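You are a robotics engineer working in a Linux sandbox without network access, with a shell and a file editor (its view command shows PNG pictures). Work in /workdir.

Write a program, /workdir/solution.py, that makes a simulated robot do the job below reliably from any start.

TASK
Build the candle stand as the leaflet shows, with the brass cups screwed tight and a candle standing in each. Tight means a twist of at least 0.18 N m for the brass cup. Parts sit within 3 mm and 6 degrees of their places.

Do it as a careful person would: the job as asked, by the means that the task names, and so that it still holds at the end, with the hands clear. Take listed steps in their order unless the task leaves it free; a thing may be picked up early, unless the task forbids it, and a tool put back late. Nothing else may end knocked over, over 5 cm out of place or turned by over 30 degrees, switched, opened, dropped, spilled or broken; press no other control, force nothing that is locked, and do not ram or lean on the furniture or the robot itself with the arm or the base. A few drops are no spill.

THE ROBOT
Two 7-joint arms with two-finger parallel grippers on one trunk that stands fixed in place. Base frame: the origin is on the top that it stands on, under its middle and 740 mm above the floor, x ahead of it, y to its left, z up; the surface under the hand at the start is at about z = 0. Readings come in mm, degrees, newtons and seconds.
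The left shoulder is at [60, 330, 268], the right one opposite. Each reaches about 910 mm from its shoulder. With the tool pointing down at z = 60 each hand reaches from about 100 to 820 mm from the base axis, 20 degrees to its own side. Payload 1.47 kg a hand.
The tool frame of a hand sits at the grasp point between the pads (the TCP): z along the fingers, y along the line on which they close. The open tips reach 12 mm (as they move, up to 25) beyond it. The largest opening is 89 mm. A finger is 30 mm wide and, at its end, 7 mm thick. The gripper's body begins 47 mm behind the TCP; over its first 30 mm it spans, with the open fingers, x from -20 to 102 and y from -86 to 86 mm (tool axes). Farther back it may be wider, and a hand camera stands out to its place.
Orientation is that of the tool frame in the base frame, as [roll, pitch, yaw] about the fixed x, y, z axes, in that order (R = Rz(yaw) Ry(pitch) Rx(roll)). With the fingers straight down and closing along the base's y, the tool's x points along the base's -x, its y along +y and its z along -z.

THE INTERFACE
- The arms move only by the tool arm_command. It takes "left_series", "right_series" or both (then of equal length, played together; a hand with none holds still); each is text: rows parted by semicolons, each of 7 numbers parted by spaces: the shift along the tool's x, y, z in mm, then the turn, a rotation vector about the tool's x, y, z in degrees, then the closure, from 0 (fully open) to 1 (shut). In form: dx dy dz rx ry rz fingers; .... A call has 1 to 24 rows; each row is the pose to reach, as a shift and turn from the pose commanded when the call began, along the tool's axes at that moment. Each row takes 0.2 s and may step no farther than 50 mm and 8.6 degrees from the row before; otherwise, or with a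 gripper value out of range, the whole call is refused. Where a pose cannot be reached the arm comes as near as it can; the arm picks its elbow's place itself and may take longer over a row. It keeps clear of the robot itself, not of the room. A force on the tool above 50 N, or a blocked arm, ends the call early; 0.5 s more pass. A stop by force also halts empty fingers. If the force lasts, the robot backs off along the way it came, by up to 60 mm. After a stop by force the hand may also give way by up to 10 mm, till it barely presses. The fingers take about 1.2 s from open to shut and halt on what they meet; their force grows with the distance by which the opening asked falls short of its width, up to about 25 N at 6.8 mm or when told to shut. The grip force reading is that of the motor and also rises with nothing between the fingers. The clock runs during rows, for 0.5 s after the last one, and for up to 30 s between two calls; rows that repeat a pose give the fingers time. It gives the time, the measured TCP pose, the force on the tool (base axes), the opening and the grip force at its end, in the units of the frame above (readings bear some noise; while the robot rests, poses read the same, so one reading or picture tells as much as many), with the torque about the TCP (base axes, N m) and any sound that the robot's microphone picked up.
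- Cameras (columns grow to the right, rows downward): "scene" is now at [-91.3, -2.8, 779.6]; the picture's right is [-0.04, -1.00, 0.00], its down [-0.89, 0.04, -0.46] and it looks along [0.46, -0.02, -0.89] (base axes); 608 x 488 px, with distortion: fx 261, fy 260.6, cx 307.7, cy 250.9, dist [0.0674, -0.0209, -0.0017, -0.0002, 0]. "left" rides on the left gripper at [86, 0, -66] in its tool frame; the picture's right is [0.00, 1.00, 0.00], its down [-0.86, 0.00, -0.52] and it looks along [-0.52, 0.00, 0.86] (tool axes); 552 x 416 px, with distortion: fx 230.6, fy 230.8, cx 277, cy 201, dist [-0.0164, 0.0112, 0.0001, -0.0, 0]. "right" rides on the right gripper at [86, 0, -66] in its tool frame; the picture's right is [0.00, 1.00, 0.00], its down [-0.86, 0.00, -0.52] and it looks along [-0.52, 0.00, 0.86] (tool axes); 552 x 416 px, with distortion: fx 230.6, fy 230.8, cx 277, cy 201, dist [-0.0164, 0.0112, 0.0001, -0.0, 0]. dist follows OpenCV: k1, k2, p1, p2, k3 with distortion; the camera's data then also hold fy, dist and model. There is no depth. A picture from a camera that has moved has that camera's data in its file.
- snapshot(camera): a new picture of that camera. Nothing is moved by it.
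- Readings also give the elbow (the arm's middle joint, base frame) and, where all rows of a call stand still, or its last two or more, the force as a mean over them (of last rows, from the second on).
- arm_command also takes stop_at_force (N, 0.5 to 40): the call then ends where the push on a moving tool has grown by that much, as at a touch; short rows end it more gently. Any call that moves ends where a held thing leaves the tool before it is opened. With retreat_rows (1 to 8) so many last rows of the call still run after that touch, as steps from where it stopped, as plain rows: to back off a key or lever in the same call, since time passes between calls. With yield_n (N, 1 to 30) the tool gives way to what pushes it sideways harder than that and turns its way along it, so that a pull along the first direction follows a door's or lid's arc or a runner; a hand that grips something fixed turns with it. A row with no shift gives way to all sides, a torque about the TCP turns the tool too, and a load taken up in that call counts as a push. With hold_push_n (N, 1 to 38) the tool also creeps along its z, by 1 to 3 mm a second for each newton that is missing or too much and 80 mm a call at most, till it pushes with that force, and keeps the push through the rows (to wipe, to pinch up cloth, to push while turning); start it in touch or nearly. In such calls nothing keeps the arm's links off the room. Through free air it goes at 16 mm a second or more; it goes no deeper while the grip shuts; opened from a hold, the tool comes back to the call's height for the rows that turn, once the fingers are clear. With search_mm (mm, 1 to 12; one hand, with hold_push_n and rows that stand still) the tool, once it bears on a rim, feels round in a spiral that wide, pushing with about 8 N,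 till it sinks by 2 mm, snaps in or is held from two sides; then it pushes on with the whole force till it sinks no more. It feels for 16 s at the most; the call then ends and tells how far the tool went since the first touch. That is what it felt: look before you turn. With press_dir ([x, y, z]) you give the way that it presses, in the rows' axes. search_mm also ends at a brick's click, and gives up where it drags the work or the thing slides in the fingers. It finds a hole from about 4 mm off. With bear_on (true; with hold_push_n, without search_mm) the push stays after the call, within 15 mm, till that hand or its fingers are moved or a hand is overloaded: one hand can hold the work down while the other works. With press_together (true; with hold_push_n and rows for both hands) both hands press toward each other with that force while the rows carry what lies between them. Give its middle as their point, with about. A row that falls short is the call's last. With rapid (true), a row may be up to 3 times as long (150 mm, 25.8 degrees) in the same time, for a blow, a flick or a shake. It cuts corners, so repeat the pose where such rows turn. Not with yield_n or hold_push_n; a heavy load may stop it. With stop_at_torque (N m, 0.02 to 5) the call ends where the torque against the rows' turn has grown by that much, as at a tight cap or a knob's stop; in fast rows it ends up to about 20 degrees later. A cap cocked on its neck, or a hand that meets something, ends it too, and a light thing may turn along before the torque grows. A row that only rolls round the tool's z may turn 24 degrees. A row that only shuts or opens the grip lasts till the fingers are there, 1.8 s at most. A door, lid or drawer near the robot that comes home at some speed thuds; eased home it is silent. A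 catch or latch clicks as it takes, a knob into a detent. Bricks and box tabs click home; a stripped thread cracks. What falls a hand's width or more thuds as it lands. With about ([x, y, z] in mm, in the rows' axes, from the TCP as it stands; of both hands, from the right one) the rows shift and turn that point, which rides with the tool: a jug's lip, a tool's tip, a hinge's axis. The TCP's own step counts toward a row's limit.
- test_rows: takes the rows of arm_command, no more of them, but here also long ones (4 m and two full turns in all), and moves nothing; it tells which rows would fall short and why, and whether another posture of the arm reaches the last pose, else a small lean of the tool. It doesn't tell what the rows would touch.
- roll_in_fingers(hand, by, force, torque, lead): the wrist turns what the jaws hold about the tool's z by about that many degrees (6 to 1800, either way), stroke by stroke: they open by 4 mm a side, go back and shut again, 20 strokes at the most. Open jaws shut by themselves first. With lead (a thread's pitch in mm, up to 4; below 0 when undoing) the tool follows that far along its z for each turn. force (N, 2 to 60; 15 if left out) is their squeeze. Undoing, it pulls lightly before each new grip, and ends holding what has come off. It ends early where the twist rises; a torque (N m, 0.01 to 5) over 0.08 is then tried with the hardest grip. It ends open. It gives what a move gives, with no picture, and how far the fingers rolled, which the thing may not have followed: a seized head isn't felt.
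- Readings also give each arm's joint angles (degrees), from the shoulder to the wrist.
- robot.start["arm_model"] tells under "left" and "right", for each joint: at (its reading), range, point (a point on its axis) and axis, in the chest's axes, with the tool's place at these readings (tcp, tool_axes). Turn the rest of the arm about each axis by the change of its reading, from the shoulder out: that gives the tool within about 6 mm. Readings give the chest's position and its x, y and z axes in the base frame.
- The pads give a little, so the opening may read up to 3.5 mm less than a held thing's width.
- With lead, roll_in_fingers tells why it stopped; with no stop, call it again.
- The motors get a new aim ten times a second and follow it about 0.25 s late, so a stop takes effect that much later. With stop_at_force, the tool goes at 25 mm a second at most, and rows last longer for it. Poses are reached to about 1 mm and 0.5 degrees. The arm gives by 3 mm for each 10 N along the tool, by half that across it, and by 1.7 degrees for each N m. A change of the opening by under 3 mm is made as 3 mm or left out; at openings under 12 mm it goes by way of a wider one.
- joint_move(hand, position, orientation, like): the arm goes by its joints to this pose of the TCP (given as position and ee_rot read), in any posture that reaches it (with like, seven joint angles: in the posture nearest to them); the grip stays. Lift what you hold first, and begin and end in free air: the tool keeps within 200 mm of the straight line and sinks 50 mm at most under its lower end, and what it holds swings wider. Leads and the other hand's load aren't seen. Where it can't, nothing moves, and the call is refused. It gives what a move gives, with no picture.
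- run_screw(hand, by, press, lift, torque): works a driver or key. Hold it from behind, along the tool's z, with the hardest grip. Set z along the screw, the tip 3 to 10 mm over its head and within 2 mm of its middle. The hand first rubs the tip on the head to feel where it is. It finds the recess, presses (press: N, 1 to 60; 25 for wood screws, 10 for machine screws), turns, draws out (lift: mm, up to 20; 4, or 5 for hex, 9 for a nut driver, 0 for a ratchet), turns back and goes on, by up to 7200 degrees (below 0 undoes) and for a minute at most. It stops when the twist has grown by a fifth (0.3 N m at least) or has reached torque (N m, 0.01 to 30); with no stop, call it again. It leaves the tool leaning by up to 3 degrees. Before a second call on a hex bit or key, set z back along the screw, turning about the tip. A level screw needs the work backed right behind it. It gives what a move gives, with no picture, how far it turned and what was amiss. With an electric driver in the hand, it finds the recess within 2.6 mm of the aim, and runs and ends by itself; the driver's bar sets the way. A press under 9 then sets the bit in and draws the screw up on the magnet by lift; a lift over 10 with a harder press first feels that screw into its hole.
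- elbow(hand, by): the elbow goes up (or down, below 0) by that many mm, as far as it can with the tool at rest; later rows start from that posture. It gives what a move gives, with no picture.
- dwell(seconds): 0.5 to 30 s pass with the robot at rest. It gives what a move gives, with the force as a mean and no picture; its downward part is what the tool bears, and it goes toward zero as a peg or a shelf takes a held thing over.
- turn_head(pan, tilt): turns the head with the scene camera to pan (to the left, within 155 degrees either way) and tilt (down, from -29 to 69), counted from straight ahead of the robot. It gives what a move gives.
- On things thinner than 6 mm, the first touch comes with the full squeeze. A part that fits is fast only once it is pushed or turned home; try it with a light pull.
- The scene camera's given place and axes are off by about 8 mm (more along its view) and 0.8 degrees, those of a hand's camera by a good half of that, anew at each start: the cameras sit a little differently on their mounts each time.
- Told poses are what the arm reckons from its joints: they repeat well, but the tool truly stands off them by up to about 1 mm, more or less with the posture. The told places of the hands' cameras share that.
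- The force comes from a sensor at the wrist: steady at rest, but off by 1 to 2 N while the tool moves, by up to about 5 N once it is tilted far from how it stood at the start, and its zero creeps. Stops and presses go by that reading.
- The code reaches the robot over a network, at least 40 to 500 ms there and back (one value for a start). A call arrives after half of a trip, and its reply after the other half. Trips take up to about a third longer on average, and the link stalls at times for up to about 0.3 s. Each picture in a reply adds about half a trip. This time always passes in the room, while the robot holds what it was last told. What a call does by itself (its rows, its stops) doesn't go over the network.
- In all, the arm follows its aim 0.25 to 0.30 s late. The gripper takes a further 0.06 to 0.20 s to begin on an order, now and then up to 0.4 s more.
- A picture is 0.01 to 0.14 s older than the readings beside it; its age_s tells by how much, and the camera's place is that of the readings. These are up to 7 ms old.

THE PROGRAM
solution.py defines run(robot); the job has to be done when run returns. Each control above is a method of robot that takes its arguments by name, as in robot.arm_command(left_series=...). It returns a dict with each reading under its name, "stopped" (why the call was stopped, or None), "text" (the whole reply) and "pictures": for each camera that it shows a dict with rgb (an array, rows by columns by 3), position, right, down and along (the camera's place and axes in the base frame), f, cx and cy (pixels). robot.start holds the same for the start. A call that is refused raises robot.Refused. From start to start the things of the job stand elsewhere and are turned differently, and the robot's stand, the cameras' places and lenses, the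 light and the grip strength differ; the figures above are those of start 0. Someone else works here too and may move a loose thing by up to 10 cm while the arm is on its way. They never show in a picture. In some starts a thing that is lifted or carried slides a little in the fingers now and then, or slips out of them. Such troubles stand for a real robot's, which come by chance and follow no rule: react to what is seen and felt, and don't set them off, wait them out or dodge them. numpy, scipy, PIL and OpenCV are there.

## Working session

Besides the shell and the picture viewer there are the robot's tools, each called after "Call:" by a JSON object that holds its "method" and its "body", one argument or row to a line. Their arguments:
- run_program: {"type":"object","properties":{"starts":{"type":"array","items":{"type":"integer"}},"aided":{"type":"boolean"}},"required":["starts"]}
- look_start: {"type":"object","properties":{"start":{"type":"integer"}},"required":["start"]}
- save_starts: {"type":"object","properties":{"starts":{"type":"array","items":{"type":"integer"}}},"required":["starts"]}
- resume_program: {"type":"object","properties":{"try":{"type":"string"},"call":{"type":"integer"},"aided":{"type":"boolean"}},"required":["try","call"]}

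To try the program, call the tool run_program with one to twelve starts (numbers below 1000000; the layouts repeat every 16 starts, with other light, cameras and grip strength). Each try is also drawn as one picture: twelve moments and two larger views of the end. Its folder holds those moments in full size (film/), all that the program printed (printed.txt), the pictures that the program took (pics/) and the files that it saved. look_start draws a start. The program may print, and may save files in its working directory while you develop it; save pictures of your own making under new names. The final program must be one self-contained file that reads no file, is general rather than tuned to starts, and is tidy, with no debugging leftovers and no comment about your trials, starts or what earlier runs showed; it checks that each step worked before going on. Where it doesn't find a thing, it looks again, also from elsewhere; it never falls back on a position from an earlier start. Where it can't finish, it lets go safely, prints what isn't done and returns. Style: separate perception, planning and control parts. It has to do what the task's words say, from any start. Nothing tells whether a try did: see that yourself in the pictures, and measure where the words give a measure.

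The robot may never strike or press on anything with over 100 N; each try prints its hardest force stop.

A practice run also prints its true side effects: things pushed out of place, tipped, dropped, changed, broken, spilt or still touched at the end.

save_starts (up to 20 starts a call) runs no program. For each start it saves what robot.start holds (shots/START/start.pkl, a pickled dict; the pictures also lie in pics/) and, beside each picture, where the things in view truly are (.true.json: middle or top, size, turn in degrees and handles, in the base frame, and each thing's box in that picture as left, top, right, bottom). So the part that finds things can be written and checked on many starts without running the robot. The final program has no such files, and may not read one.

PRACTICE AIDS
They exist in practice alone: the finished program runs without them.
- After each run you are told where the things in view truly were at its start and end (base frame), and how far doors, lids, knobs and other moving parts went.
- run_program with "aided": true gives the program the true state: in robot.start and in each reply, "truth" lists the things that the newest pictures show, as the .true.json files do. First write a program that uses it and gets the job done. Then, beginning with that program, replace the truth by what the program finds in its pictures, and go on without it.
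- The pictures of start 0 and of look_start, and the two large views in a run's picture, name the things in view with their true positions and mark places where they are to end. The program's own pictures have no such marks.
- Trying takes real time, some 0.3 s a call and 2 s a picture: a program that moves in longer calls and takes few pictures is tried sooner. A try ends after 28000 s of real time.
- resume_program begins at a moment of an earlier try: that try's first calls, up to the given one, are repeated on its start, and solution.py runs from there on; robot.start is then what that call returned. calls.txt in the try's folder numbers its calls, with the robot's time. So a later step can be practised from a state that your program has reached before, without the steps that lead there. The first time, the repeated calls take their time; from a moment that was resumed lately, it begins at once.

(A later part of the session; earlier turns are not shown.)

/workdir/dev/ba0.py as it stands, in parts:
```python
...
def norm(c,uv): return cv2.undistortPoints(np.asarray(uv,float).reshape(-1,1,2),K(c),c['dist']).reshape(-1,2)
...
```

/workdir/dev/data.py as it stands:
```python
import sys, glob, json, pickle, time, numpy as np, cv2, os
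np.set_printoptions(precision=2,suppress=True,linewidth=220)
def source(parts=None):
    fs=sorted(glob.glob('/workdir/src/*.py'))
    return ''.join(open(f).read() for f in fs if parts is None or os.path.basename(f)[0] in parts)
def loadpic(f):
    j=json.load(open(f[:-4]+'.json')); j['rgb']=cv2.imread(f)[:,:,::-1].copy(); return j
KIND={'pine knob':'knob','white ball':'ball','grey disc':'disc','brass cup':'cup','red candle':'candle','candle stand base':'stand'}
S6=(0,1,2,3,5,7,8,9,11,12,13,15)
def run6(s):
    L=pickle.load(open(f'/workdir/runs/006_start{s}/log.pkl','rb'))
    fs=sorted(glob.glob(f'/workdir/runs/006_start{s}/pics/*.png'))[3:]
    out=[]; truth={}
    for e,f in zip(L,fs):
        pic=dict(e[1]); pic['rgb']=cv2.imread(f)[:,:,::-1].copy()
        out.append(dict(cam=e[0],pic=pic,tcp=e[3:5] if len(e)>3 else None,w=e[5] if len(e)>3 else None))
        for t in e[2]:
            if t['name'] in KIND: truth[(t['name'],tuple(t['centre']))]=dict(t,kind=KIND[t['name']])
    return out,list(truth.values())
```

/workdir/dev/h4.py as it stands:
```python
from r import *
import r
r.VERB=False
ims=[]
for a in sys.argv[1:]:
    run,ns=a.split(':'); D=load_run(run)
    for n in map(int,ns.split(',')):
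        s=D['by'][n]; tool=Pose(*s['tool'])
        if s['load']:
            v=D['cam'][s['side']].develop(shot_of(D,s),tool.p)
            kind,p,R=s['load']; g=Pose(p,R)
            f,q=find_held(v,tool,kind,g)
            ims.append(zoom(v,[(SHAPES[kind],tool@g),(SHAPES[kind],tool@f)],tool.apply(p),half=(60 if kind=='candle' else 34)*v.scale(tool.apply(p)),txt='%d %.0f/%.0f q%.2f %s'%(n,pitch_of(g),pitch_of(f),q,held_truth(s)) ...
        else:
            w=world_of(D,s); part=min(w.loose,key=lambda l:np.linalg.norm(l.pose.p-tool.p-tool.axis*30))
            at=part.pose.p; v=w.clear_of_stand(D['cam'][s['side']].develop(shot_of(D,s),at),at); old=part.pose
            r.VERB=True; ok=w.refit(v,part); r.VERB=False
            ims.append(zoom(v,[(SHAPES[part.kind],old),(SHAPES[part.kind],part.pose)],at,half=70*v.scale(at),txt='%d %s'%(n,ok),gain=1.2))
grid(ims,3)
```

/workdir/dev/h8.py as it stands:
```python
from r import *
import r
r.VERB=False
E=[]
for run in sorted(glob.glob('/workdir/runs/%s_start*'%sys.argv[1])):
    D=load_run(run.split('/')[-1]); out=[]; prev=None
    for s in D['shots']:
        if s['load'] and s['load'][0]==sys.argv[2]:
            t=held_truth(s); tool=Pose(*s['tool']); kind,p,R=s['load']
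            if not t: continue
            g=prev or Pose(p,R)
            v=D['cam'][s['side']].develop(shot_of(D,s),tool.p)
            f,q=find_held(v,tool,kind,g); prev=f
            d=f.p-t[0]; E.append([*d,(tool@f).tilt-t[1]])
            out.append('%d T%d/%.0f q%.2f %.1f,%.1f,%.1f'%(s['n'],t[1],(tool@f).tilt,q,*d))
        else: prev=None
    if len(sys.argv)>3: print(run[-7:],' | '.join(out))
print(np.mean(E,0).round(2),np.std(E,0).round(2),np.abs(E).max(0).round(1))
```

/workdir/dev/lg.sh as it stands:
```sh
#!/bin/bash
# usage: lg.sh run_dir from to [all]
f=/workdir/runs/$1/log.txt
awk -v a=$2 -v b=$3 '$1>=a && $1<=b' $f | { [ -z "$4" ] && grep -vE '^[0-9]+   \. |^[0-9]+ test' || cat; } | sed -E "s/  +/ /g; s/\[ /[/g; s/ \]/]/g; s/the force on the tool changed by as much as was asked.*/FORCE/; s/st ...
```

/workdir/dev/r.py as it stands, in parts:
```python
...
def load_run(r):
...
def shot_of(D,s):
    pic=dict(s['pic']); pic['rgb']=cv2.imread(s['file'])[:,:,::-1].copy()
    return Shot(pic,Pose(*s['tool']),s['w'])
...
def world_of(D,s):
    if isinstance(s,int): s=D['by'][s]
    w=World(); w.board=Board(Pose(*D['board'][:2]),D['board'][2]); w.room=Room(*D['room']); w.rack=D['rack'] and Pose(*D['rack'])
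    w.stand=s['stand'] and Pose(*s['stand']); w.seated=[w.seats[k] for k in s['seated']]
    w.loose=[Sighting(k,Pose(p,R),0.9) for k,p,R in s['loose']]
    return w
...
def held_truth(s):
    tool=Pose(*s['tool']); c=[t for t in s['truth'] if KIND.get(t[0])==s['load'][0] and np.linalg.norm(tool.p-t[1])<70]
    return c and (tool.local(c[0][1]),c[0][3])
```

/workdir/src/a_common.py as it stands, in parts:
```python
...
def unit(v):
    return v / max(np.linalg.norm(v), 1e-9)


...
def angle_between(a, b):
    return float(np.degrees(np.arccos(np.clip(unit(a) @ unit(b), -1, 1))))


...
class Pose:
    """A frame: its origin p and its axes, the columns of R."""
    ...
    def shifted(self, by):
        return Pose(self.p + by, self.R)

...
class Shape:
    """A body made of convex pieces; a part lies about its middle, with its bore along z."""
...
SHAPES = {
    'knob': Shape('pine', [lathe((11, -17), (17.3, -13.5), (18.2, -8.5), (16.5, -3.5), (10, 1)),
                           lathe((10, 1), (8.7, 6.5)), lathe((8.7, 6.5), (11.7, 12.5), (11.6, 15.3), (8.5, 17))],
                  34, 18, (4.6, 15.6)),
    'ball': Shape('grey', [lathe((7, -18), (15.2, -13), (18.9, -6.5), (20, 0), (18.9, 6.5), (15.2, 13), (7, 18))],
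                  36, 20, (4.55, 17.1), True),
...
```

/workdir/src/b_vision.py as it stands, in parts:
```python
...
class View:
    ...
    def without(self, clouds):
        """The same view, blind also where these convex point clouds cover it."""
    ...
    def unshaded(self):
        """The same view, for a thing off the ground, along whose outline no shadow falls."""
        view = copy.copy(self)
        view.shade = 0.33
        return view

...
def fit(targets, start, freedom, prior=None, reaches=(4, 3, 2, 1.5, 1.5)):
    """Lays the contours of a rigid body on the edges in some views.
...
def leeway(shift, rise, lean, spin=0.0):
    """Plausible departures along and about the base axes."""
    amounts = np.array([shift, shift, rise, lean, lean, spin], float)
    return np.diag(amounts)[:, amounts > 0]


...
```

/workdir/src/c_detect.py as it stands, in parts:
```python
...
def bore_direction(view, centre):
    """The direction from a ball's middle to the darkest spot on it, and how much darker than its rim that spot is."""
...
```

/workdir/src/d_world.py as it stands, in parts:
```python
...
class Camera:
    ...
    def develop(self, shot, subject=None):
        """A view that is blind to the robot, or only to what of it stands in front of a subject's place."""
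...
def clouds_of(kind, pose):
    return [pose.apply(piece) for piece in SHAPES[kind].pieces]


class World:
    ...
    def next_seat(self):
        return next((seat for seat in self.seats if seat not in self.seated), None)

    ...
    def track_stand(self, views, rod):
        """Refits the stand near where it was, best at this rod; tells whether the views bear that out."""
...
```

```bash
cd /workdir && W=200 dev/lg.sh 012_start9 255 375 | grep -v "pic .* base\[[^]]*\] y[-0-9]* T0$" | sed -E 's/base\[[^]]*\] y[-0-9]* T0//; s/knob\[[^]]*\] y[-0-9]* T0//'
```

```text
261 pic 42 r  ball[165, -419, 27] y-73 T0
261 refit ball [165.1 -420.1 26.9] [-0. -0.1 0.] tilt 0/1 e 1.00 q 1.00
263 pic 43 r  ball[165, -419, 27] y-73 T0
263 refit ball [165.4 -420.2 26.9] [0.3 -0.1 -0.] tilt 0/1 e 0.96 q 0.96
278 pic 44 r   ball[172, 75, 216] y38 T0
278 held ball [1.2 0.4 13.8] [1.7 0.4 -1.4] pitch 22.3/31.8 q 0.83 at [173.2 77.3 216.5] w 38.4 39.3
278 track [-0.2 -0.4 0.] [0.1 0.1 0.] sup 0.85 0.83 rod [171.7 75.4 37.]
280 pic 45 r   ball[170, 73, 159] y38 T10
280 held ball [1.6 0.3 13.8] [0.4 -0.2 0.] pitch 31.8/31.4 q 0.70 at [171.7 75.7 159.2] w 38.4 39.3
280 track [-0.2 -0.1 0.] [0.1 0. 0.] sup 0.79 0.80 rod [171.6 75.3 37.]
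284 caught at -1.2
287 caught at -1.2
291 engage -1.3
293 pic 46 r   ball[172, 72, 158] y38 T9
293 held ball [1.5 0.3 13.8] [-0. 0.1 0.] pitch 31.4/31.6 q 0.75 at [172.9 74.8 158.6] w 38.4 39.3
293 track [-0.2 -0.3 0.] [0. 0. 0.] sup 0.75 0.80 rod [171.5 75. 37.]
296 caught at -1.3
299 caught at -1.1
303 engage -1.3
305 pic 47 r   ball[171, 73, 159] y39 T9
305 held ball [4.1 0.5 10.7] [2.5 0.1 -3.1] pitch 31.6/29.3 q 0.66 at [173.1 79. 159.] w 38.1 39.3
305 track [0.6 -0.2 0.] [-0. -0. 0.] sup 0.73 0.75 rod [172.1 74.9 37.]
308 caught at -1.5
311 caught at -1.5
315 engage -1.6
316 pic 48 r   ball[171, 69, 139] y40 T5
316 held ball [0.9 0.4 13.1] [-3.9 -0.3 1.] pitch 29.3/31.6 q 0.86 at [172.4 70.9 139.1] w 38.1 39.3
336 SETBACK the ball on the outer rod did not go on
336 FETCH ball [374.6 -63.9 28.6] tilt 39 right cost 4.7 lean 39 pitch 0 [0. 0. 15.2] True
341 pic 49 r  ball[370, -65, 28] y2 T38
341 refit ball [371. -64.9 28.6] [-3.6 -1.1 -0.] tilt 39/38 e 0.95 q 1.00
344 pic 50 r  ball[370, -65, 28] y2 T38 board[335, -44, 15] y-90 T0
344 refit ball [371.2 -65.1 28.6] [0.3 -0.2 -0.] tilt 38/38 e 0.99 q 1.00
354 pic 51 r   ball[172, 75, 215] y45 T6
354 held ball [-0. 0.8 14.8] [0. 0.8 -0.] pitch 0.2/5.2 q 0.89 at [172.2 75. 215.1] w 38.4 39.3
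354 track [-0.6 0.9 0.] [0.2 0.1 0.] sup 0.93 0.91 rod [171.8 75.8 37.]
356 pic 52 r   ball[171, 76, 159] y45 T1
356 held ball [-0.4 0.7 14.8] [-0.4 -0.1 -0.] pitch 5.2/5.5 q 0.90 at [171.5 75.8 159.2] w 38.4 39.3
356 track [0.2 -0.2 0.] [0.2 0.1 0.] sup 0.86 0.86 rod [172. 75.7 37.]
360 engage 5.3
360 pic 53 r   ball[171, 76, 128] y45 T1
360 held ball [0.4 0.7 14.7] [0.8 0. -0.] pitch 5.5/5.6 q 0.95 at [172.4 76.1 128.7] w 38.4 39.3
360 track [0.2 0.3 0.] [0.2 -0.1 0.] sup 0.82 0.78 rod [172.3 76. 37.]
360 off [0.1 -0.1]
364 lower: rest 0.2 of 44.5 False
366 pic 54 r   ball[171, 76, 89] y45 T0
366 track [-0.4 -0.5 0.] [0. -0. 0.] sup 0.88 1.00 rod [171.7 75.5 37.]
366 rod-check ball on the outer rod q 0.79 h 0.1
366 best q 0.79 0.08313098490646094
366 SEATED ball on the outer rod 0.1
368 FETCH disc [232.2 -450.3 19.1] tilt 0 right cost 6.2 lean 7 pitch 7 [-0. 0. 16.7] True
375 pic 55 r  disc[232, -450, 19] y84 T0
375 refit disc [232.2 -450.8 19.1] [-0.1 -0.5 0.] tilt 0/0 e 0.93 q 0.90
```

```bash
cd /workdir && W=200 dev/lg.sh 012_start9 420 560 | grep -v "pic .* base\[[^]]*\] y[-0-9]* T0$" | sed -E 's/base\[[^]]*\] y[-0-9]* T0//; s/knob\[[^]]*\] y[-0-9]* T0//' | grep -v track;  W=230 dev/lg.sh 012_start9 690 725 all | sed -E 's/base\[[^]]*\] y[-0-9]* T0//; s/knob\[[^]]*\] y[-0-9]* T0//' | grep -v track
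```

```text
428 pic 63 r  ball[610, -304, 215] y-91 T79
428 held ball [0.6 0.2 18.5] [-0.1 0.2 0.1] pitch 90.0/90.0 q 0.80 at [609.4 -305.2 214.1] w 36.0 36.0
449 FETCH ball [334.3 -3.9 28.7] tilt 80 right cost 9.1 lean 50 pitch 30 [0. 0. 15.2] True
456 pic 64 r  ball[332, -7, 28] y66 T80 board[335, -44, 15] y-90 T0
456 refit ball [331.4 -6.8 28.7] [-2.9 -2.9 0.] tilt 80/80 e 0.93 q 0.94
459 pic 65 r  ball[332, -7, 28] y66 T80 board[335, -44, 15] y-90 T0
459 refit ball [331.4 -6.6 28.7] [0. 0.2 0.] tilt 80/80 e 0.89 q 0.91
471 pic 66 r  disc[174, -24, 81] y169 T0 ball[173, -26, 221] y22 T1 
471 held ball [-1.4 0.2 15.9] [-1.4 0.2 0.1] pitch 30.2/38.6 q 0.76 at [173.8 -26.1 220.] w 39.6 39.6
474 pic 67 r  disc[174, -24, 81] y169 T0 ball[174, -24, 200] y28 T45 
474 held ball [-0.5 0. 15.9] [0.9 -0.1 0.] pitch 38.6/59.2 q 0.67 at [174.2 -22.7 199.2] w 39.6 39.6
474 SETBACK the ball has turned in the fingers
475 pic 68 r  disc[174, -24, 81] y169 T0 ball[174, -24, 213] y28 T45 
475 held ball [-0.9 0.3 15.9] [-0.5 0.2 0.] pitch 59.2/59.2 q 0.66 at [174.1 -23.2 212.9] w 39.6 39.6
493 FETCH ball [373.7 -64. 28.7] tilt 39 right cost 4.3 lean 39 pitch 0 [0. 0. 15.2] True
498 pic 69 r  ball[375, -58, 27] y-8 T0 board[335, -44, 15] y-90 T0
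498 refit ball [375.7 -59.1 28.7] [1.9 4.9 -0.] tilt 39/1 e 0.98 q 0.99
498 SETBACK the ball does not lie as it seemed to
498 FETCH ball [375.7 -59.1 28.7] tilt 1 left cost 0.8 lean 1 pitch 0 [0. 0. 9.7] True
506 pic 70 l  ball[375, -58, 27] y-8 T0
506 refit ball [375.5 -58.6 28.6] [-0.2 0.5 -0.] tilt 1/0 e 0.97 q 1.00
508 pic 71 l  ball[375, -58, 27] y-8 T0
508 refit ball [375.7 -59.2 28.6] [0.2 -0.6 -0.1] tilt 0/1 e 0.85 q 0.88
519 pic 72 l  disc[174, -24, 81] y169 T0 ball[173, -22, 219] y-25 T1 
519 held ball [-2.1 0.1 13.8] [-1.9 0.1 3.5] pitch 0.1/1.2 q 0.78 at [173. -21.9 216.7] w 39.6 39.6
521 pic 73 l  disc[174, -24, 81] y169 T0 ball[175, -25, 202] y-25 T0 
521 held ball [-2.4 0.4 13.7] [-0.3 0.3 -0.1] pitch 1.2/2.1 q 0.78 at [174.2 -23.8 199.4] w 39.6 39.6
525 caught at 2.4
528 engage 10.4
528 pic 74 l  disc[174, -24, 81] y169 T0 ball[174, -25, 166] y-25 T2 
528 held ball [-2.3 0.6 13.7] [0.1 0.2 -0.1] pitch 2.1/0.8 q 0.86 at [173.7 -24.3 163.6] w 39.6 39.6
528 off [-0.2 -0.1]
530 lower: rest 36.5 of 64.5 True
535 lower: rest -0.2 of 64.5 False
538 pic 75 l  disc[174, -24, 81] y169 T0 ball[173, -24, 109] y-26 T0 
538 rod-check ball on the middle rod q 0.76 h -0.3
538 best q 0.76 -0.2820503943572295
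538 SEATED ball on the middle rod -0.3
538 FETCH disc [195.3 290. 18.8] tilt 0 left cost 10.1 lean 23 pitch 23 [8. 0. 17.7] True
543 pic 76 l  disc[195, 290, 19] y-36 T0
543 refit disc [194.8 291.2 18.8] [-0.5 1.2 0.] tilt 0/0 e 0.86 q 0.78
545 pic 77 l  disc[195, 290, 19] y-36 T0
545 refit disc [195.8 290.5 18.8] [1. -0.7 0.] tilt 0/0 e 0.89 q 0.84
556 pic 78 l  disc[174, -24, 81] y169 T0 ball[173, -24, 109] y-26 T0 disc[172, -23, 211] y-94 T0 
556 held disc [9.2 0. 17.9] [0.4 0. 0.] pitch 22.4/25.1 q 0.89 at [172.7 -25.2 210.8] w 48.0 48.0
557 pic 79 l  disc[174, -24, 81] y169 T0 ball[173, -24, 109] y-26 T0 disc[174, -22, 191] y-94 T3 
557 held disc [10. 0.1 18.] [0.7 0.1 0.] pitch 25.1/25.8 q 0.83 at [174.2 -24.4 191.] w 48.0 48.0
691 . 383 arm_c l [177.6, -124.6, 153.5] w 42.3 F [0.2, 0.6, -0.2] q [50 5 26 124 -2 50 116] 
692 . 384 arm_c l [177.9, -123.5, 187.3] w 42.3 F [0.3, 0.5, -0.3] q [49 2 26 122 -1 56 114] 
692 pic 89 l   ball[178, -125, 89] y46 T0 cup[178, -125, 125] y144 T0
692 rod-check cup on the outer rod q 0.97 h -0.3
692 best q 0.97 -0.33654273969355414
692 SEATED cup on the outer rod -0.3
693 . 386 arm_c l [178.5, -124.0, 200.1] w 42.3 F [0.0, 0.4, -0.2] q [49 1 26 120 0 58 113] 
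693 FETCH cup [441.6 -173.7 27.4] tilt 0 right cost 0.7 lean 0 pitch 0 [0. 0. 22.6] True
698 . 387 joint l [449.8, 400.4, 449.9] w 42.3 F [0.2, 0.5, -0.4] q [-8 -11 -2 92 0 99 -10] 
700 . 388 joint r [441.4, -172.9, 229.7] w 58.8 F [-0.3, 0.2, 0.6] q [21 -10 2 128 0 63 -8] 
700 test every row is in reach
701 . 389 arm_c r [441.6, -173.3, 229.9] w 46.8 F [-0.2, 0.0, 0.5] q [21 -11 1 128 0 63 -8] 
701 pic 90 r  cup[442, -173, 27] y-113 T0
701 refit cup [441.4 -173.8 27.4] [-0.2 -0.1 0.] tilt 0/0 e 0.88 q 0.89
704 . 391 arm_c r [441.9, -173.8, 105.6] w 46.8 F [-0.1, 0.2, 0.3] q [20 0 2 139 0 41 -8] 
704 pic 91 r  cup[442, -173, 27] y-113 T0
704 refit cup [441.5 -173.8 27.5] [0.1 -0. 0.1] tilt 0/0 e 0.98 q 0.97
707 . 393 arm_c r [441.5, -173.7, 50.3] w 46.8 F [-0.1, 0.5, 0.1] q [20 8 2 141 -1 31 -7] {force: 6}
708 . 394 arm_c r [441.5, -173.8, 50.6] w 28.5 F [-0.2, 0.4, 0.5] q [20 8 2 141 0 31 -7] 
710 . 395 arm_c r [441.3, -173.7, 105.8] w 0.0 F [-0.1, 0.0, 0.1] q [20 0 2 139 0 41 -8] row 4: the held thing left the tool; 
710 SETBACK the right hand did not get through (row 4: the held thing left the tool; 
712 . 396 arm_c r [441.4, -173.7, 105.7] w 49.5 F [-0.1, -0.1, 0.0] q [20 0 2 139 0 41 -8] 
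713 . 397 arm_c r [441.0, -173.8, 199.5] w 49.5 F [-0.1, 0.0, 0.0] q [20 -9 2 132 0 57 -8] 
713 pic 92 r  cup[440, -171, 27] y-108 T0
713 best q 0.50 None
713 noticed cup [440.2 -171.9 27.1] tilt 0 q 0.87
713 FETCH cup [440.2 -171.9 27.1] tilt 0 right cost 0.4 lean 0 pitch 0 [0. 0. 22.6] True
716 . 399 joint r [440.5, -171.6, 230.7] w 49.5 F [-0.1, 0.0, 0.3] q [20 -11 2 128 0 63 -8] 
716 test every row is in reach
718 . 400 arm_c r [440.6, -171.8, 230.6] w 46.8 F [0.1, 0.0, 0.2] q [20 -11 2 128 0 63 -8] 
718 pic 93 r  cup[440, -171, 27] y-108 T0
718 refit cup [440.2 -171.8 27.1] [0. 0.1 0.] tilt 0/0 e 0.89 q 0.89
720 . 402 arm_c r [440.4, -171.6, 105.4] w 46.8 F [0.1, 0.2, 0.3] q [20 0 3 139 0 41 -7] 
720 pic 94 r  cup[440, -171, 27] y-108 T0
720 refit cup [440.1 -172.1 27.2] [-0.1 -0.3 0.1] tilt 0/0 e 0.97 q 0.95
724 . 404 arm_c r [440.1, -171.9, 49.9] w 46.8 F [0.2, 0.1, 0.2] q [20 8 3 141 -1 31 -7] {force: 6}
725 . 405 arm_c r [439.7, -171.7, 50.1] w 27.9 F [-0.6, 0.7, 1.5] q [20 8 3 141 -1 31 -7] 
```

```bash
cd /workdir/dev && python3 h4.py 012_start9:44,45,47,66,67,72 && python3 h8.py 012 ball v | cut -c1-700
```

```text
_start0 35 T0/1 q0.82 -0.5,0.8,0.6 | 36 T1/1 q0.88 1.0,0.9,-0.0 | 37 T1/1 q0.86 0.5,0.4,-0.4 | 41 T1/1 q0.88 0.2,0.8,-0.6 | 42 T1/1 q0.84 -0.0,1.2,-0.7 | 43 T1/1 q0.89 0.1,1.2,-0.4 | 53 T1/1 q0.90 -0.7,0.9,1.1 | 54 T1/0 q0.90 -0.7,1.2,-0.1 | 55 T1/1 q0.90 -0.3,0.7,0.7
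start13 37 T1/0 q0.83 -0.4,-1.0,1.1 | 38 T1/0 q0.90 -0.6,-1.3,1.0 | 39 T1/1 q0.86 -0.7,-1.2,0.9 | 43 T0/2 q0.81 -0.1,0.4,0.9 | 44 T2/2 q0.87 1.0,0.6,0.1 | 45 T1/1 q0.85 0.3,1.0,0.5 | 55 T1/2 q0.79 0.8,0.4,0.4 | 56 T1/1 q0.79 0.4,1.2,0.1 | 57 T0/0 q0.92 0.4,0.8,0.5
start14 37 T0/3 q0.70 -0.5,0.1,2.6 | 38 T3/1 q0.73 -0.6,-0.0,1.3 | 39 T2/0 q0.75 -0.4,-0.2,1.6 | 43 T0/1 q0.78 -0.5,0.3,0.5 | 44 T1/1 q0.82 0.0,1.0,0.4 | 45 T2/2 q0.92 0.0,0.1,-0.4 | 55 T0/0 q0.76 -0.4,0.2,0.6 | 56 T1/1 q0.74 -0.8,0.5,0.6 | 57 T1/0 q0.75 -0.9,1.0,0.6
start15 35 T0/2 q0.71 0.8,-0.3,0.8 | 36 T2/1 q0.77 1.5,-0.4,0.9 | 37 T1/1 q0.77 1.5,-0.6,0.8 | 41 T0/2 q0.80 -0.1,-0.6,0.7 | 42 T1/1 q0.81 0.5,0.3,0.6 | 43 T0/1 q0.81 0.5,0.4,0.8 | 53 T2/1 q0.68 0.6,-0.5,0.5 | 54 T2/2 q0.74 1.0,0.1,0.3 | 55 T1/1 q0.66 0.8,0.3,0.1
_start3 37 T0/1 q0.73 0.7,0.2,-0.0 | 38 T0/2 q0.85 0.7,-0.2,-0.1 | 39 T2/1 q0.82 0.8,0.6,0.2 | 43 T0/1 q0.89 -0.1,-0.0,0.4 | 44 T1/1 q0.82 0.5,0.7,0.0 | 45 T1/0 q0.83 0.2,0.0,0.2 | 55 T0/1 q0.86 0.4,0.3,0.2 | 56 T1/1 q0.88 0.5,0.3,0.5 | 57 T1/0 q0.92 0.9,0.1,0.3
_start9 38 T0/0 q0.78 0.3,0.1,0.4 | 39 T1/2 q0.86 0.3,-0.3,1.5 | 40 T1/0 q0.85 0.4,0.5,1.6 | 44 T0/9 q0.83 2.1,0.7,-1.4 | 45 T10/0 q0.70 2.4,1.0,-1.8 | 46 T9/0 q0.75 2.2,0.2,-2.0 | 47 T9/8 q0.66 5.4,0.6,-3.3 | 48 T5/3 q0.87 1.8,0.9,-1.2 | 51 T6/5 q0.89 0.1,0.2,-0.1 | 52 T1/0 q0.90 -0.0,0.5,-0.1 | 53 T1/0 q0.95 0.4,1.4,-0.6 | 63 T79/79 q0.80 1.5,0.4,0.3 | 66 T1/46 q0.76 0.5,0.8,0.8 | 67 T45/31 q0.67 1.3,0.6,0.5 | 68 T45/31 q0.66 0.8,0.1,0.0 | 72 T1/1 q0.78 -0.1,-0.1,2.3 | 73 T0/1 q0.78 -1.4,0.5,2.6 | 74 T2/2 q0.86 -0.7,0.1,2.4
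[0.41 0.34 0.36 0.13] [1.   0.58 1.   6.62] [ 5.4  1.4  3.3 45.4]
```

View /workdir/dev/v.png

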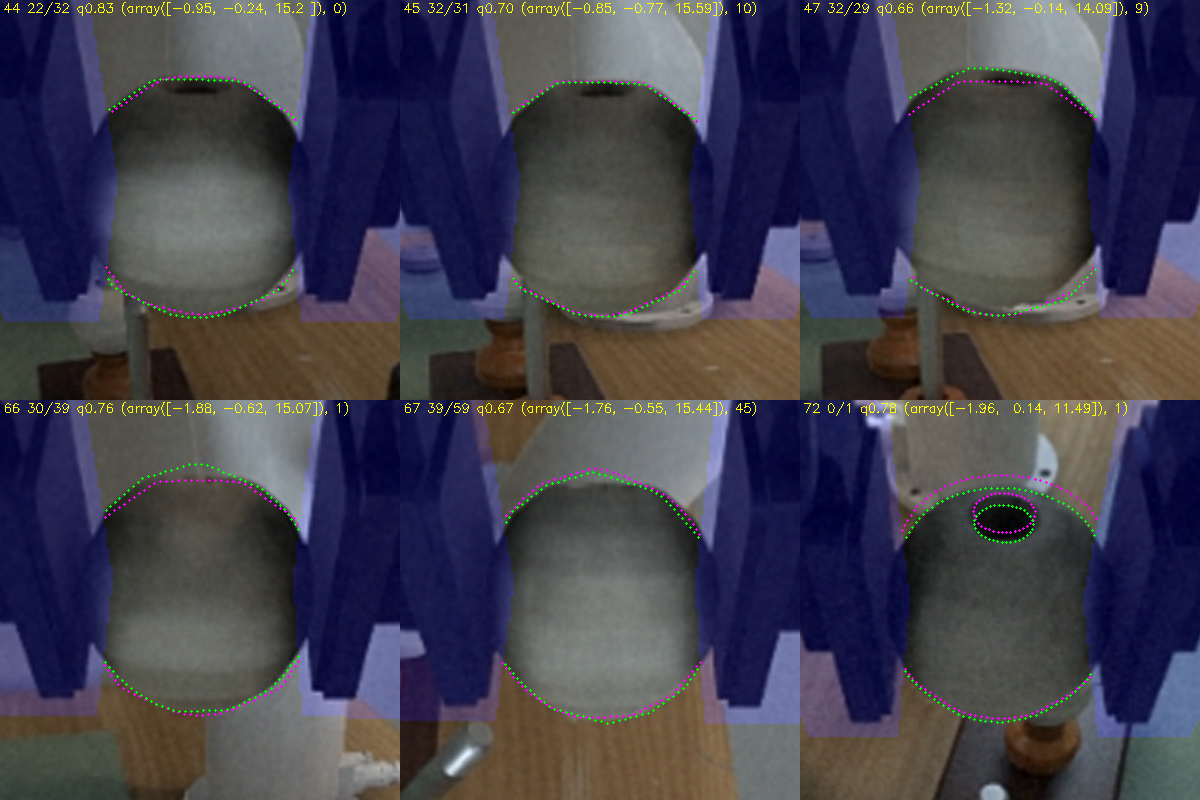

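```bash
cd /workdir/dev && cat > c3.py <<'E'
from r import *
import r
r.VERB=False
rows=[]
for run in sorted(glob.glob('/workdir/runs/01[012]_start*')):
    D=load_run(run.split('/')[-1])
    for s in D['shots']:
        if s['load'] and s['load'][0]=='ball':
            t=held_truth(s); tool=Pose(*s['tool'])
            if not t: continue
            v=D['cam'][s['side']].develop(shot_of(D,s),tool.p).unshaded()
            c=fit([(v,Shape('grey',SHAPES['ball'].pieces))],tool@Pose(t[0]*(1,0,1),s['load'][2]),leeway(1,1,0))[0].p
            way,depth=bore_direction(v,c); toward=unit(v.camera.p-c)
            tilt=min(angle_between(way,Z),angle_between(way,-Z))
            rows.append((run[-11:],s['n'],t[1],round(tilt),round(angle_between(way,toward)),round(depth,2),round(angle_between(Z,toward)),round(np.degrees(np.arcsin(way@tool.R[:,1])))))
R=[r for r in rows if abs(r[2]-r[3])>4 or r[4]>60 or r[5]<0.6]
print(len(rows),'run n Ttrue Test viewangle depth zview roll')
for x in R: print(*x)
ok=np.array([r[2:] for r in rows if r not in R]); print(len(ok),ok[:,3].min(),np.percentile(ok[:,3],10))
E
python3 c3.py
```

```text
216 run n Ttrue Test viewangle depth zview roll
/010_start0 41 0 6 47 0.63 48 -6
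/010_start0 43 0 5 47 0.73 47 -6
/010_start0 53 1 6 43 0.79 45 -5
/010_start0 54 1 6 45 0.78 44 -6
/010_start1 40 0 5 43 1.34 46 3
/010_start1 46 0 6 47 0.5 47 -6
/010_start1 47 1 7 49 0.47 46 -6
/010_start1 48 1 6 47 0.47 46 -6
/010_start1 59 0 5 41 0.62 44 -4
/010_start1 60 0 4 41 0.59 44 -4
/010_start2 128 0 55 41 0.15 85 -24
/010_start2 129 0 52 45 0.13 85 -26
/010_start2 132 20 15 71 1.24 86 -2
/010_start2 133 20 9 77 1.12 86 -1
/010_start3 43 0 6 55 1.02 49 1
/010_start3 44 0 6 53 0.79 49 -4
/010_start3 45 1 6 47 0.66 48 -5
/010_start6 65 0 1 63 1.1 62 1
/010_start6 66 2 3 63 1.11 60 1
/010_start6 67 1 5 63 1.07 59 2
011_start10 43 2 2 47 0.49 49 1
011_start10 44 2 5 47 0.49 47 -1
011_start10 45 1 3 47 0.57 48 -2
011_start11 59 103 74 69 0.26 73 -58
011_start11 62 169 30 71 0.19 99 -9
011_start11 63 169 67 49 0.18 99 -34
011_start11 64 172 68 49 0.14 99 -36
011_start11 65 173 31 69 0.17 99 -7
011_start11 66 173 32 69 0.17 99 -10
011_start12 61 1 7 49 0.57 50 -7
011_start12 62 1 7 51 0.58 48 -7
011_start12 63 1 4 49 0.55 48 -5
011_start12 73 4 13 77 0.96 64 -4
011_start12 74 9 3 75 1.13 73 -5
011_start12 75 9 2 75 1.03 73 -2
/011_start2 41 1 6 51 0.85 50 -6
/011_start2 53 2 8 77 0.2 85 -1
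/011_start2 54 2 8 77 0.19 85 -1
/011_start2 55 3 8 77 0.17 85 -1
/011_start5 43 1 3 49 0.58 49 -3
/011_start5 45 1 6 49 0.63 48 -5
/011_start7 41 0 4 67 1.07 64 3
/011_start7 42 1 4 67 1.05 63 1
/011_start7 43 2 13 75 1.18 62 -2
/011_start7 53 0 47 39 0.13 81 -17
/011_start7 54 0 49 39 0.13 81 -19
/011_start7 55 0 55 27 0.15 81 -8
/011_start8 53 1 7 69 1.08 63 -4
/011_start8 54 1 5 67 1.11 63 -3
/011_start8 55 1 5 67 1.1 63 -3
/011_start9 43 1 4 73 0.68 70 -4
/011_start9 44 2 4 75 0.65 72 2
/011_start9 45 3 3 75 0.65 73 -3
/012_start0 41 1 6 47 0.59 47 -6
/012_start0 54 1 6 45 0.76 45 -5
/012_start0 55 1 6 45 0.75 44 -5
012_start13 44 2 6 45 0.59 46 -5
012_start14 43 0 5 47 0.6 48 -5
/012_start3 43 0 5 55 0.91 50 0
/012_start9 44 0 3 73 0.6 70 0
/012_start9 45 10 6 75 0.75 80 -4
/012_start9 46 9 6 75 0.78 80 -4
/012_start9 47 9 9 75 0.74 80 -8
/012_start9 48 5 2 75 0.66 77 -7
/012_start9 51 6 1 49 0.46 48 1
/012_start9 52 1 4 47 0.42 48 1
/012_start9 53 1 4 47 0.41 47 1
/012_start9 63 79 5 75 0.14 76 6
/012_start9 66 1 58 59 0.08 78 -48
/012_start9 67 45 44 77 0.1 59 -2
/012_start9 68 45 49 57 0.05 59 10
145 0.6 0.66
```

```bash
cd /workdir && for s in 0 3 9 13 14 15; do echo "== $s"; grep -E "tighten|SEATED cup" runs/012_start$s/log.txt | awk '{ if ($2=="tighten") printf "%s:%s ", $3, $4; else print " -> ", $5, $7, $8 }'; done; W=200 dev/lg.sh 012_start3 440 580 | sed -E 's/(knob|ball|disc)\[[^]]*\] y[-0-9]* T0//g' | grep -vE "stroke|pic (8|9)[0-9] [lr] base\[[^]]*\] y[-0-9]* T0 *$"
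```

```text
== 0
2:0.090 5:0.040 8:0.060 11:0.100 14:0.140 17:0.180 20:0.220 22:0.220 24:0.230 26:0.270 28:0.320  ->  the rod -0.2
2:0.081 5:0.031 8:0.121 11:0.139 14:0.180 17:0.220 19:0.211 21:0.270 23:0.351  ->  the rod 0.6
2:0.200 4:0.250 6:0.230  ->  the rod -0.1
== 3
2:0.228 4:0.249 6:0.289 8:0.329  ->  the rod -0.3
2:0.174 5:0.205 7:0.213 9:0.295 11:0.289  ->  the rod -0.4
2:0.120 5:0.169 8:0.169 11:0.220 13:0.260 15:0.270 17:0.300 19:0.260  ->  the rod -0.0
== 9
2:0.080 5:0.130 8:0.140 11:0.140 14:0.200 16:0.220 18:0.250 20:0.280 22:0.340  ->  the rod -0.3
2:0.041 5:0.090 8:0.092 11:0.131 14:0.091 17:0.171 20:0.141 23:0.281 25:0.261  ->  the rod 0.1
2:0.270 4:0.280 6:0.230  ->  the rod -0.1
== 13
2:0.151 5:0.191 8:0.221 10:0.260 12:0.220  ->  the rod -0.1
2:0.050 5:0.060 8:0.090 11:0.100 14:0.100 17:0.110 20:0.080 23:0.070 26:0.020 29:-0.010 32:0.120 35:0.170 38:0.160 41:0.230 43:0.290  ->  the rod -0.1
2:0.151 5:0.231 7:0.191  ->  the rod 0.1
== 14
2:0.151 5:0.190 8:0.270 10:0.289 12:0.329  ->  the rod -0.4
2:0.050 5:0.030 8:-0.020 11:0.100 14:0.160 17:0.200 20:0.230 22:0.249 24:0.310  ->  the rod -0.3
2:0.171 5:0.211 7:0.271 9:0.241  ->  the rod 0.5
== 15
2:0.110 5:0.160 8:0.210 10:0.270 12:0.291 14:0.270  ->  the rod -0.3
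2:0.070 5:0.070 8:0.029 11:0.069 14:0.069 17:0.150 20:0.200 23:0.190 26:0.271 28:0.320  ->  the rod -0.2
2:0.251 4:0.310  ->  the rod -0.1
478 tighten 2 0.228 [-2.2 2.1 7.4] lag 0.5
479 tighten 4 0.249 [-2.1 0.8 6.8] lag 0.8
480 tighten 6 0.289 [-2.1 -0.2 6.5] lag 0.5
481 tighten 8 0.329 [-2.9 0.9 6.9] lag 0.9
484 pic 70 l base[306, -105, 83] y-8 T0   cup[405, -118, 125] y97 T0
484 track [-0.7 0.7 0.] [-0.2 0.1 0.] sup 0.59 0.99 rod [403.9 -118. 37.]
484 rod-check cup on the outer rod q 0.97 h -0.3
484 best q 0.97 -0.33269452568006824
484 SEATED cup on the outer rod -0.3
486 FETCH cup [507.2 -84.1 27.2] tilt 0 left cost 1.3 lean 0 pitch 0 [0. 0. 22.6] True
490 pic 71 l base[306, -105, 83] y-8 T0 cup[507, -84, 27] y-128 T0
490 refit cup [506.8 -84.2 27.2] [-0.4 -0.1 -0.] tilt 0/0 e 0.88 q 0.90
493 pic 72 l base[306, -105, 83] y-8 T0 cup[507, -84, 27] y-128 T0
493 refit cup [506.5 -84.3 27.2] [-0.3 -0.1 0.] tilt 0/0 e 0.97 q 0.98
504 pic 73 l base[306, -105, 83] y-8 T0   cup[205, -93, 207] y-150 T0
504 held cup [0.3 0.1 22.9] [0.8 0.1 0.1] pitch 0.0/0.2 q 0.96 at [204.8 -93.2 207.8] w 28.3 28.3
504 track [0.2 -0.5 0.] [0.7 0.2 0.] sup 0.72 0.97 rod [206.5 -92.8 37.]
506 pic 74 l base[306, -105, 83] y-8 T0   cup[206, -92, 159] y-150 T0
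506 held cup [-0.4 0.6 22.9] [-0.7 0.5 0.1] pitch 0.2/0.5 q 0.93 at [206. -92.3 159.6] w 28.3 28.3
506 track [-1. -0.3 0.] [1.1 0. 0.] sup 0.62 0.94 rod [206.7 -92.8 37.]
510 caught at 0.1
513 engage 5.2
513 pic 75 l base[306, -105, 83] y-8 T0   cup[207, -92, 129] y-149 T0
513 held cup [-0.3 0.7 23.] [0.1 0.2 0.1] pitch 0.5/0.8 q 0.92 at [206.1 -92.2 128.7] w 28.3 28.3
513 track [-1.5 -0.6 0.] [0.5 -0.2 0.] sup 0.43 0.40 rod [205.8 -92.4 37.]
513 SETBACK the stand is not where it was
521 pic 76 r base[296, -101, 83] y-7 T0
524 pic 77 r base[296, -101, 83] y-7 T0    
526 pic 78 r base[296, -101, 83] y-7 T0
529 pic 79 r base[296, -101, 83] y-7 T0 cup[377, -212, 27] y-111 T0
532 pic 80 r base[296, -101, 83] y-7 T0 cup[377, -212, 27] y-111 T0
538 pic 81 r base[296, -101, 83] y-7 T0 cup[377, -212, 27] y-111 T0
542 pic 82 l base[296, -101, 83] y-7 T0 cup[469, 69, 296] y-78 T3
544 pic 83 l base[296, -101, 83] y-7 T0 cup[334, 109, 267] y-98 T9
547 pic 84 l base[296, -101, 83] y-7 T0 cup[470, 330, 296] y-78 T3
550 pic 85 l base[296, -101, 83] y-7 T0 cup[400, 229, 276] y-8 T3
552 pic 86 l base[296, -101, 83] y-7 T0 cup[401, 229, 237] y52 T3
558 pic 87 l base[296, -101, 83] y-7 T0 cup[400, 231, 237] y-168 T3
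561 find_stand [0.82, 0.8] [296.8 -101.2 36.] 0.1
561 WORLD stand [296.8 -101.2 37.] tilt 0.0 missing [] cup[378 -212 27] T0 q0.93 candle[507 -374 68] T0 q0.81 candle[507 -314 67] T0 q0.77 candle[507 -254 68] T0 q0.74
570 pic 88 l base[296, -101, 83] y-7 T0   cup[198, -88, 206] y-145 T4
570 held cup [0.7 0.4 23.1] [1. -0.3 0.1] pitch 0.8/2.9 q 0.93 at [197.8 -89.3 206.9] w 27.9 28.3
570 track [-1.4 -0.9 0.] [0.8 0.3 0.] sup 0.68 0.93 rod [197. -89.6 37.]
572 pic 89 l base[296, -101, 83] y-7 T0   cup[197, -88, 158] y-145 T1
572 held cup [-0.1 0.8 23.2] [-0.8 0.3 0.1] pitch 2.9/2.9 q 0.94 at [196.2 -88.6 158.6] w 27.9 28.3
572 track [-1. -0.4 0.] [1.2 0.2 0.] sup 0.61 0.97 rod [197.3 -89.4 37.]
577 engage 4.4
577 pic 90 l base[296, -102, 83] y-7 T0   cup[197, -89, 129] y-145 T0
577 held cup [0.6 0.9 23.3] [0.7 0.1 0.1] pitch 2.9/2.5 q 0.87 at [196.9 -90.4 129.5] w 27.9 28.3
577 track [-1.7 -0.9 0.] [0.6 0.1 0.] sup 0.46 0.39 rod [196.2 -89.9 37.]
577 off [-1.4 0.3]
```

```bash
cd /workdir && W=230 dev/lg.sh 012_start3 506 519 all | grep " \. "; grep -h "stroke" runs/012_start0/log.txt | cut -c1-120 | head -16; cat runs/012_start*/log.txt | grep -A3 "engage" | grep track | awk '{for(i=1;i<=NF;i++) if($i=="sup") print $(i+1)}' | sort -n | head -12 | paste -sd' '; cat runs/01[012]_start*/log.txt | grep track | awk '{for(i=1;i<=NF;i++) if($i=="sup") print $(i+1)}' | sort -n | head -20 | paste -sd' '
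```

```text
506 . 273 arm_c l [206.7, -92.6, 182.5] w 28.3 F [0.4, -0.9, 0.1] q [64 -1 7 126 0 55 3] 
508 . 275 arm_c l [207.5, -93.0, 159.9] w 28.3 F [-0.2, -0.9, 0.5] q [64 1 7 128 0 52 3] {force: 3}
510 . 276 arm_c l [207.6, -92.9, 156.8] w 28.3 F [-0.2, -0.6, 0.3] q [64 1 7 128 0 51 3] {force: 3} row 6: FORCE
513 . 277 arm_c l [207.1, -92.3, 151.7] w 28.3 F [-0.1, 2.1, 2.1] q [64 2 7 128 0 51 3] {hold_push_n: 3, yield_n: 2}
515 . 279 arm_c l [207.5, -92.5, 224.2] w 27.9 F [-0.1, -0.5, 0.4] q [63 -4 8 121 1 62 2] 
517 . 280 arm_c r [450.2, -400.1, 449.9] w 88.8 F [0.2, -0.4, -0.4] q [-10 -11 0 92 0 99 -10] 
519 . 281 joint l [449.7, 400.8, 450.2] w 27.9 F [0.7, -0.8, -0.1] q [-10 -11 0 92 0 99 -10] 
360 stroke at 138 z 151.1 [-5.6  4.3  6.6] [0.3 0.2 0. ] 28.1 [  43.    5.   15.  125.   -1.   51. -139.] None
370 stroke at 138 z 150.6 [-0.1  0.   0.2] [0.1 0.1 0. ] 28.1 [  36.    5.   22.  125.   -2.   50. -139.] None
380 stroke at 138 z 150.3 [-2.5  0.3  0.6] [0.1 0.  0. ] 28.1 [  31.    6.   28.  124.   -3.   51. -138.] None
389 stroke at 138 z 150.3 [-0.4 -0.8 -0.3] [0.1 0.1 0. ] 28.4 [  36.    5.   22.  124.   -2.   50. -138.] None
397 stroke at 85 z 150.5 [-2.2  1.1  0.8] [ 0.1  0.1 -0.1] 27.5 [ 34.   5.  25. 125.  -3.  50. -85.] stopped in row 11 (
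451 stroke at 138 z 151.6 [-1.6 -1.   5.1] [-0.1  0.2  0. ] 28.4 [ 71.  14. -10. 112.   3.  53. 138.] None
461 stroke at 138 z 151.4 [1.  2.7 2.4] [-0.1  0.2  0. ] 28.1 [ 70.  14.  -9. 112.   2.  53. 139.] None
472 stroke at 138 z 150.5 [-0.1  0.7  1.3] [-0.1  0.1 -0. ] 28.1 [ 68.  14.  -6. 112.   2.  53. 139.] None
480 stroke at 138 z 150.1 [0.2 0.4 0.7] [ 0.   0.2 -0. ] 28.4 [ 69.  14.  -8. 112.   2.  52. 139.] None
490 stroke at 135 z 149.8 [ 0.1 -0.9  1.2] [ 0.1  0.1 -0.1] 28.7 [ 70.  15.  -9. 112.   2.  52. 136.] stopped in row 12 
536 stroke at 138 z 191.2 [-3.7  0.6  2.3] [0.4 0.1 0. ] 28.4 [  61.  -14.  -11.  137.   -2.   56. -131.] None
546 stroke at 138 z 192.3 [-3.5 -0.4  1.2] [0.3 0.1 0. ] 28.7 [  60.  -14.  -10.  138.   -2.   56. -131.] None
554 stroke at 138 z 192.6 [-2.8 -0.4  0.6] [0.2 0.1 0. ] 28.7 [  62.  -14.  -11.  137.   -3.   56. -131.] None
564 stroke at 138 z 192.3 [-1.1 -1.  -0.1] [ 0.3 -0.1  0. ] 28.1 [  61.  -14.  -10.  138.   -3.   56. -131.] None
571 stroke at -11 z 193.1 [-0.1 -1.4 -0.4] [ 0.2 -0.1 -0.2] 27.5 [ 44. -14.   6. 138.   2.  56.  15.] stopped in row 8 (
0.43 0.46 0.53 0.57 0.62 0.63 0.65 0.66 0.66 0.67 0.67 0.68
0.43 0.46 0.53 0.54 0.54 0.55 0.55 0.57 0.57 0.58 0.59 0.59 0.60 0.60 0.60 0.60 0.60 0.60 0.61 0.61
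```

```bash
cd /workdir/dev && cat > c4.py <<'E'
from r import *
import r
out=[]
def log(*a):
    if a[0]=='track': out.append(float(a[3].split()[1]))
r.log=log
rng=np.random.default_rng(0); res=[]
for run in ('012_start3','012_start0','012_start14'):
    D=load_run(run)
    for s in D['shots']:
        if s['load'] and rng.random()<0.6:
            tool=Pose(*s['tool']); kind,p,R=s['load']
            v=D['cam'][s['side']].develop(shot_of(D,s),tool.p).without(clouds_of(kind,tool@Pose(p,R)))
            row=[]
            for d in (0,10,25,60):
                w=world_of(D,s); st=w.stand; a=rng.random()*6.28
                w.stand=st.shifted(d*np.array([np.cos(a),np.sin(a),0])); ok=w.track_stand([v],w.next_seat.rod)
                row+=[out[-1],np.linalg.norm(w.stand.p-st.p)]
            res.append(row)
res=np.array(res)
for k,d in enumerate((0,10,25,60)):
    bad=res[:,2*k+1]>4
    print(d,'support pct',np.percentile(res[bad if d else ~bad,2*k],[0,10,50,90,100]).round(2),'lost',bad.sum(),'of',len(res))
E
python3 c4.py
```

```text
0 support pct [0.   0.71 0.82 0.93 1.  ] lost 7 of 80
10 support pct [0.   0.15 0.3  0.48 0.85] lost 59 of 80
25 support pct [0.   0.07 0.13 0.29 0.82] lost 80 of 80
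60 support pct [0.   0.04 0.09 0.17 0.39] lost 80 of 80
```

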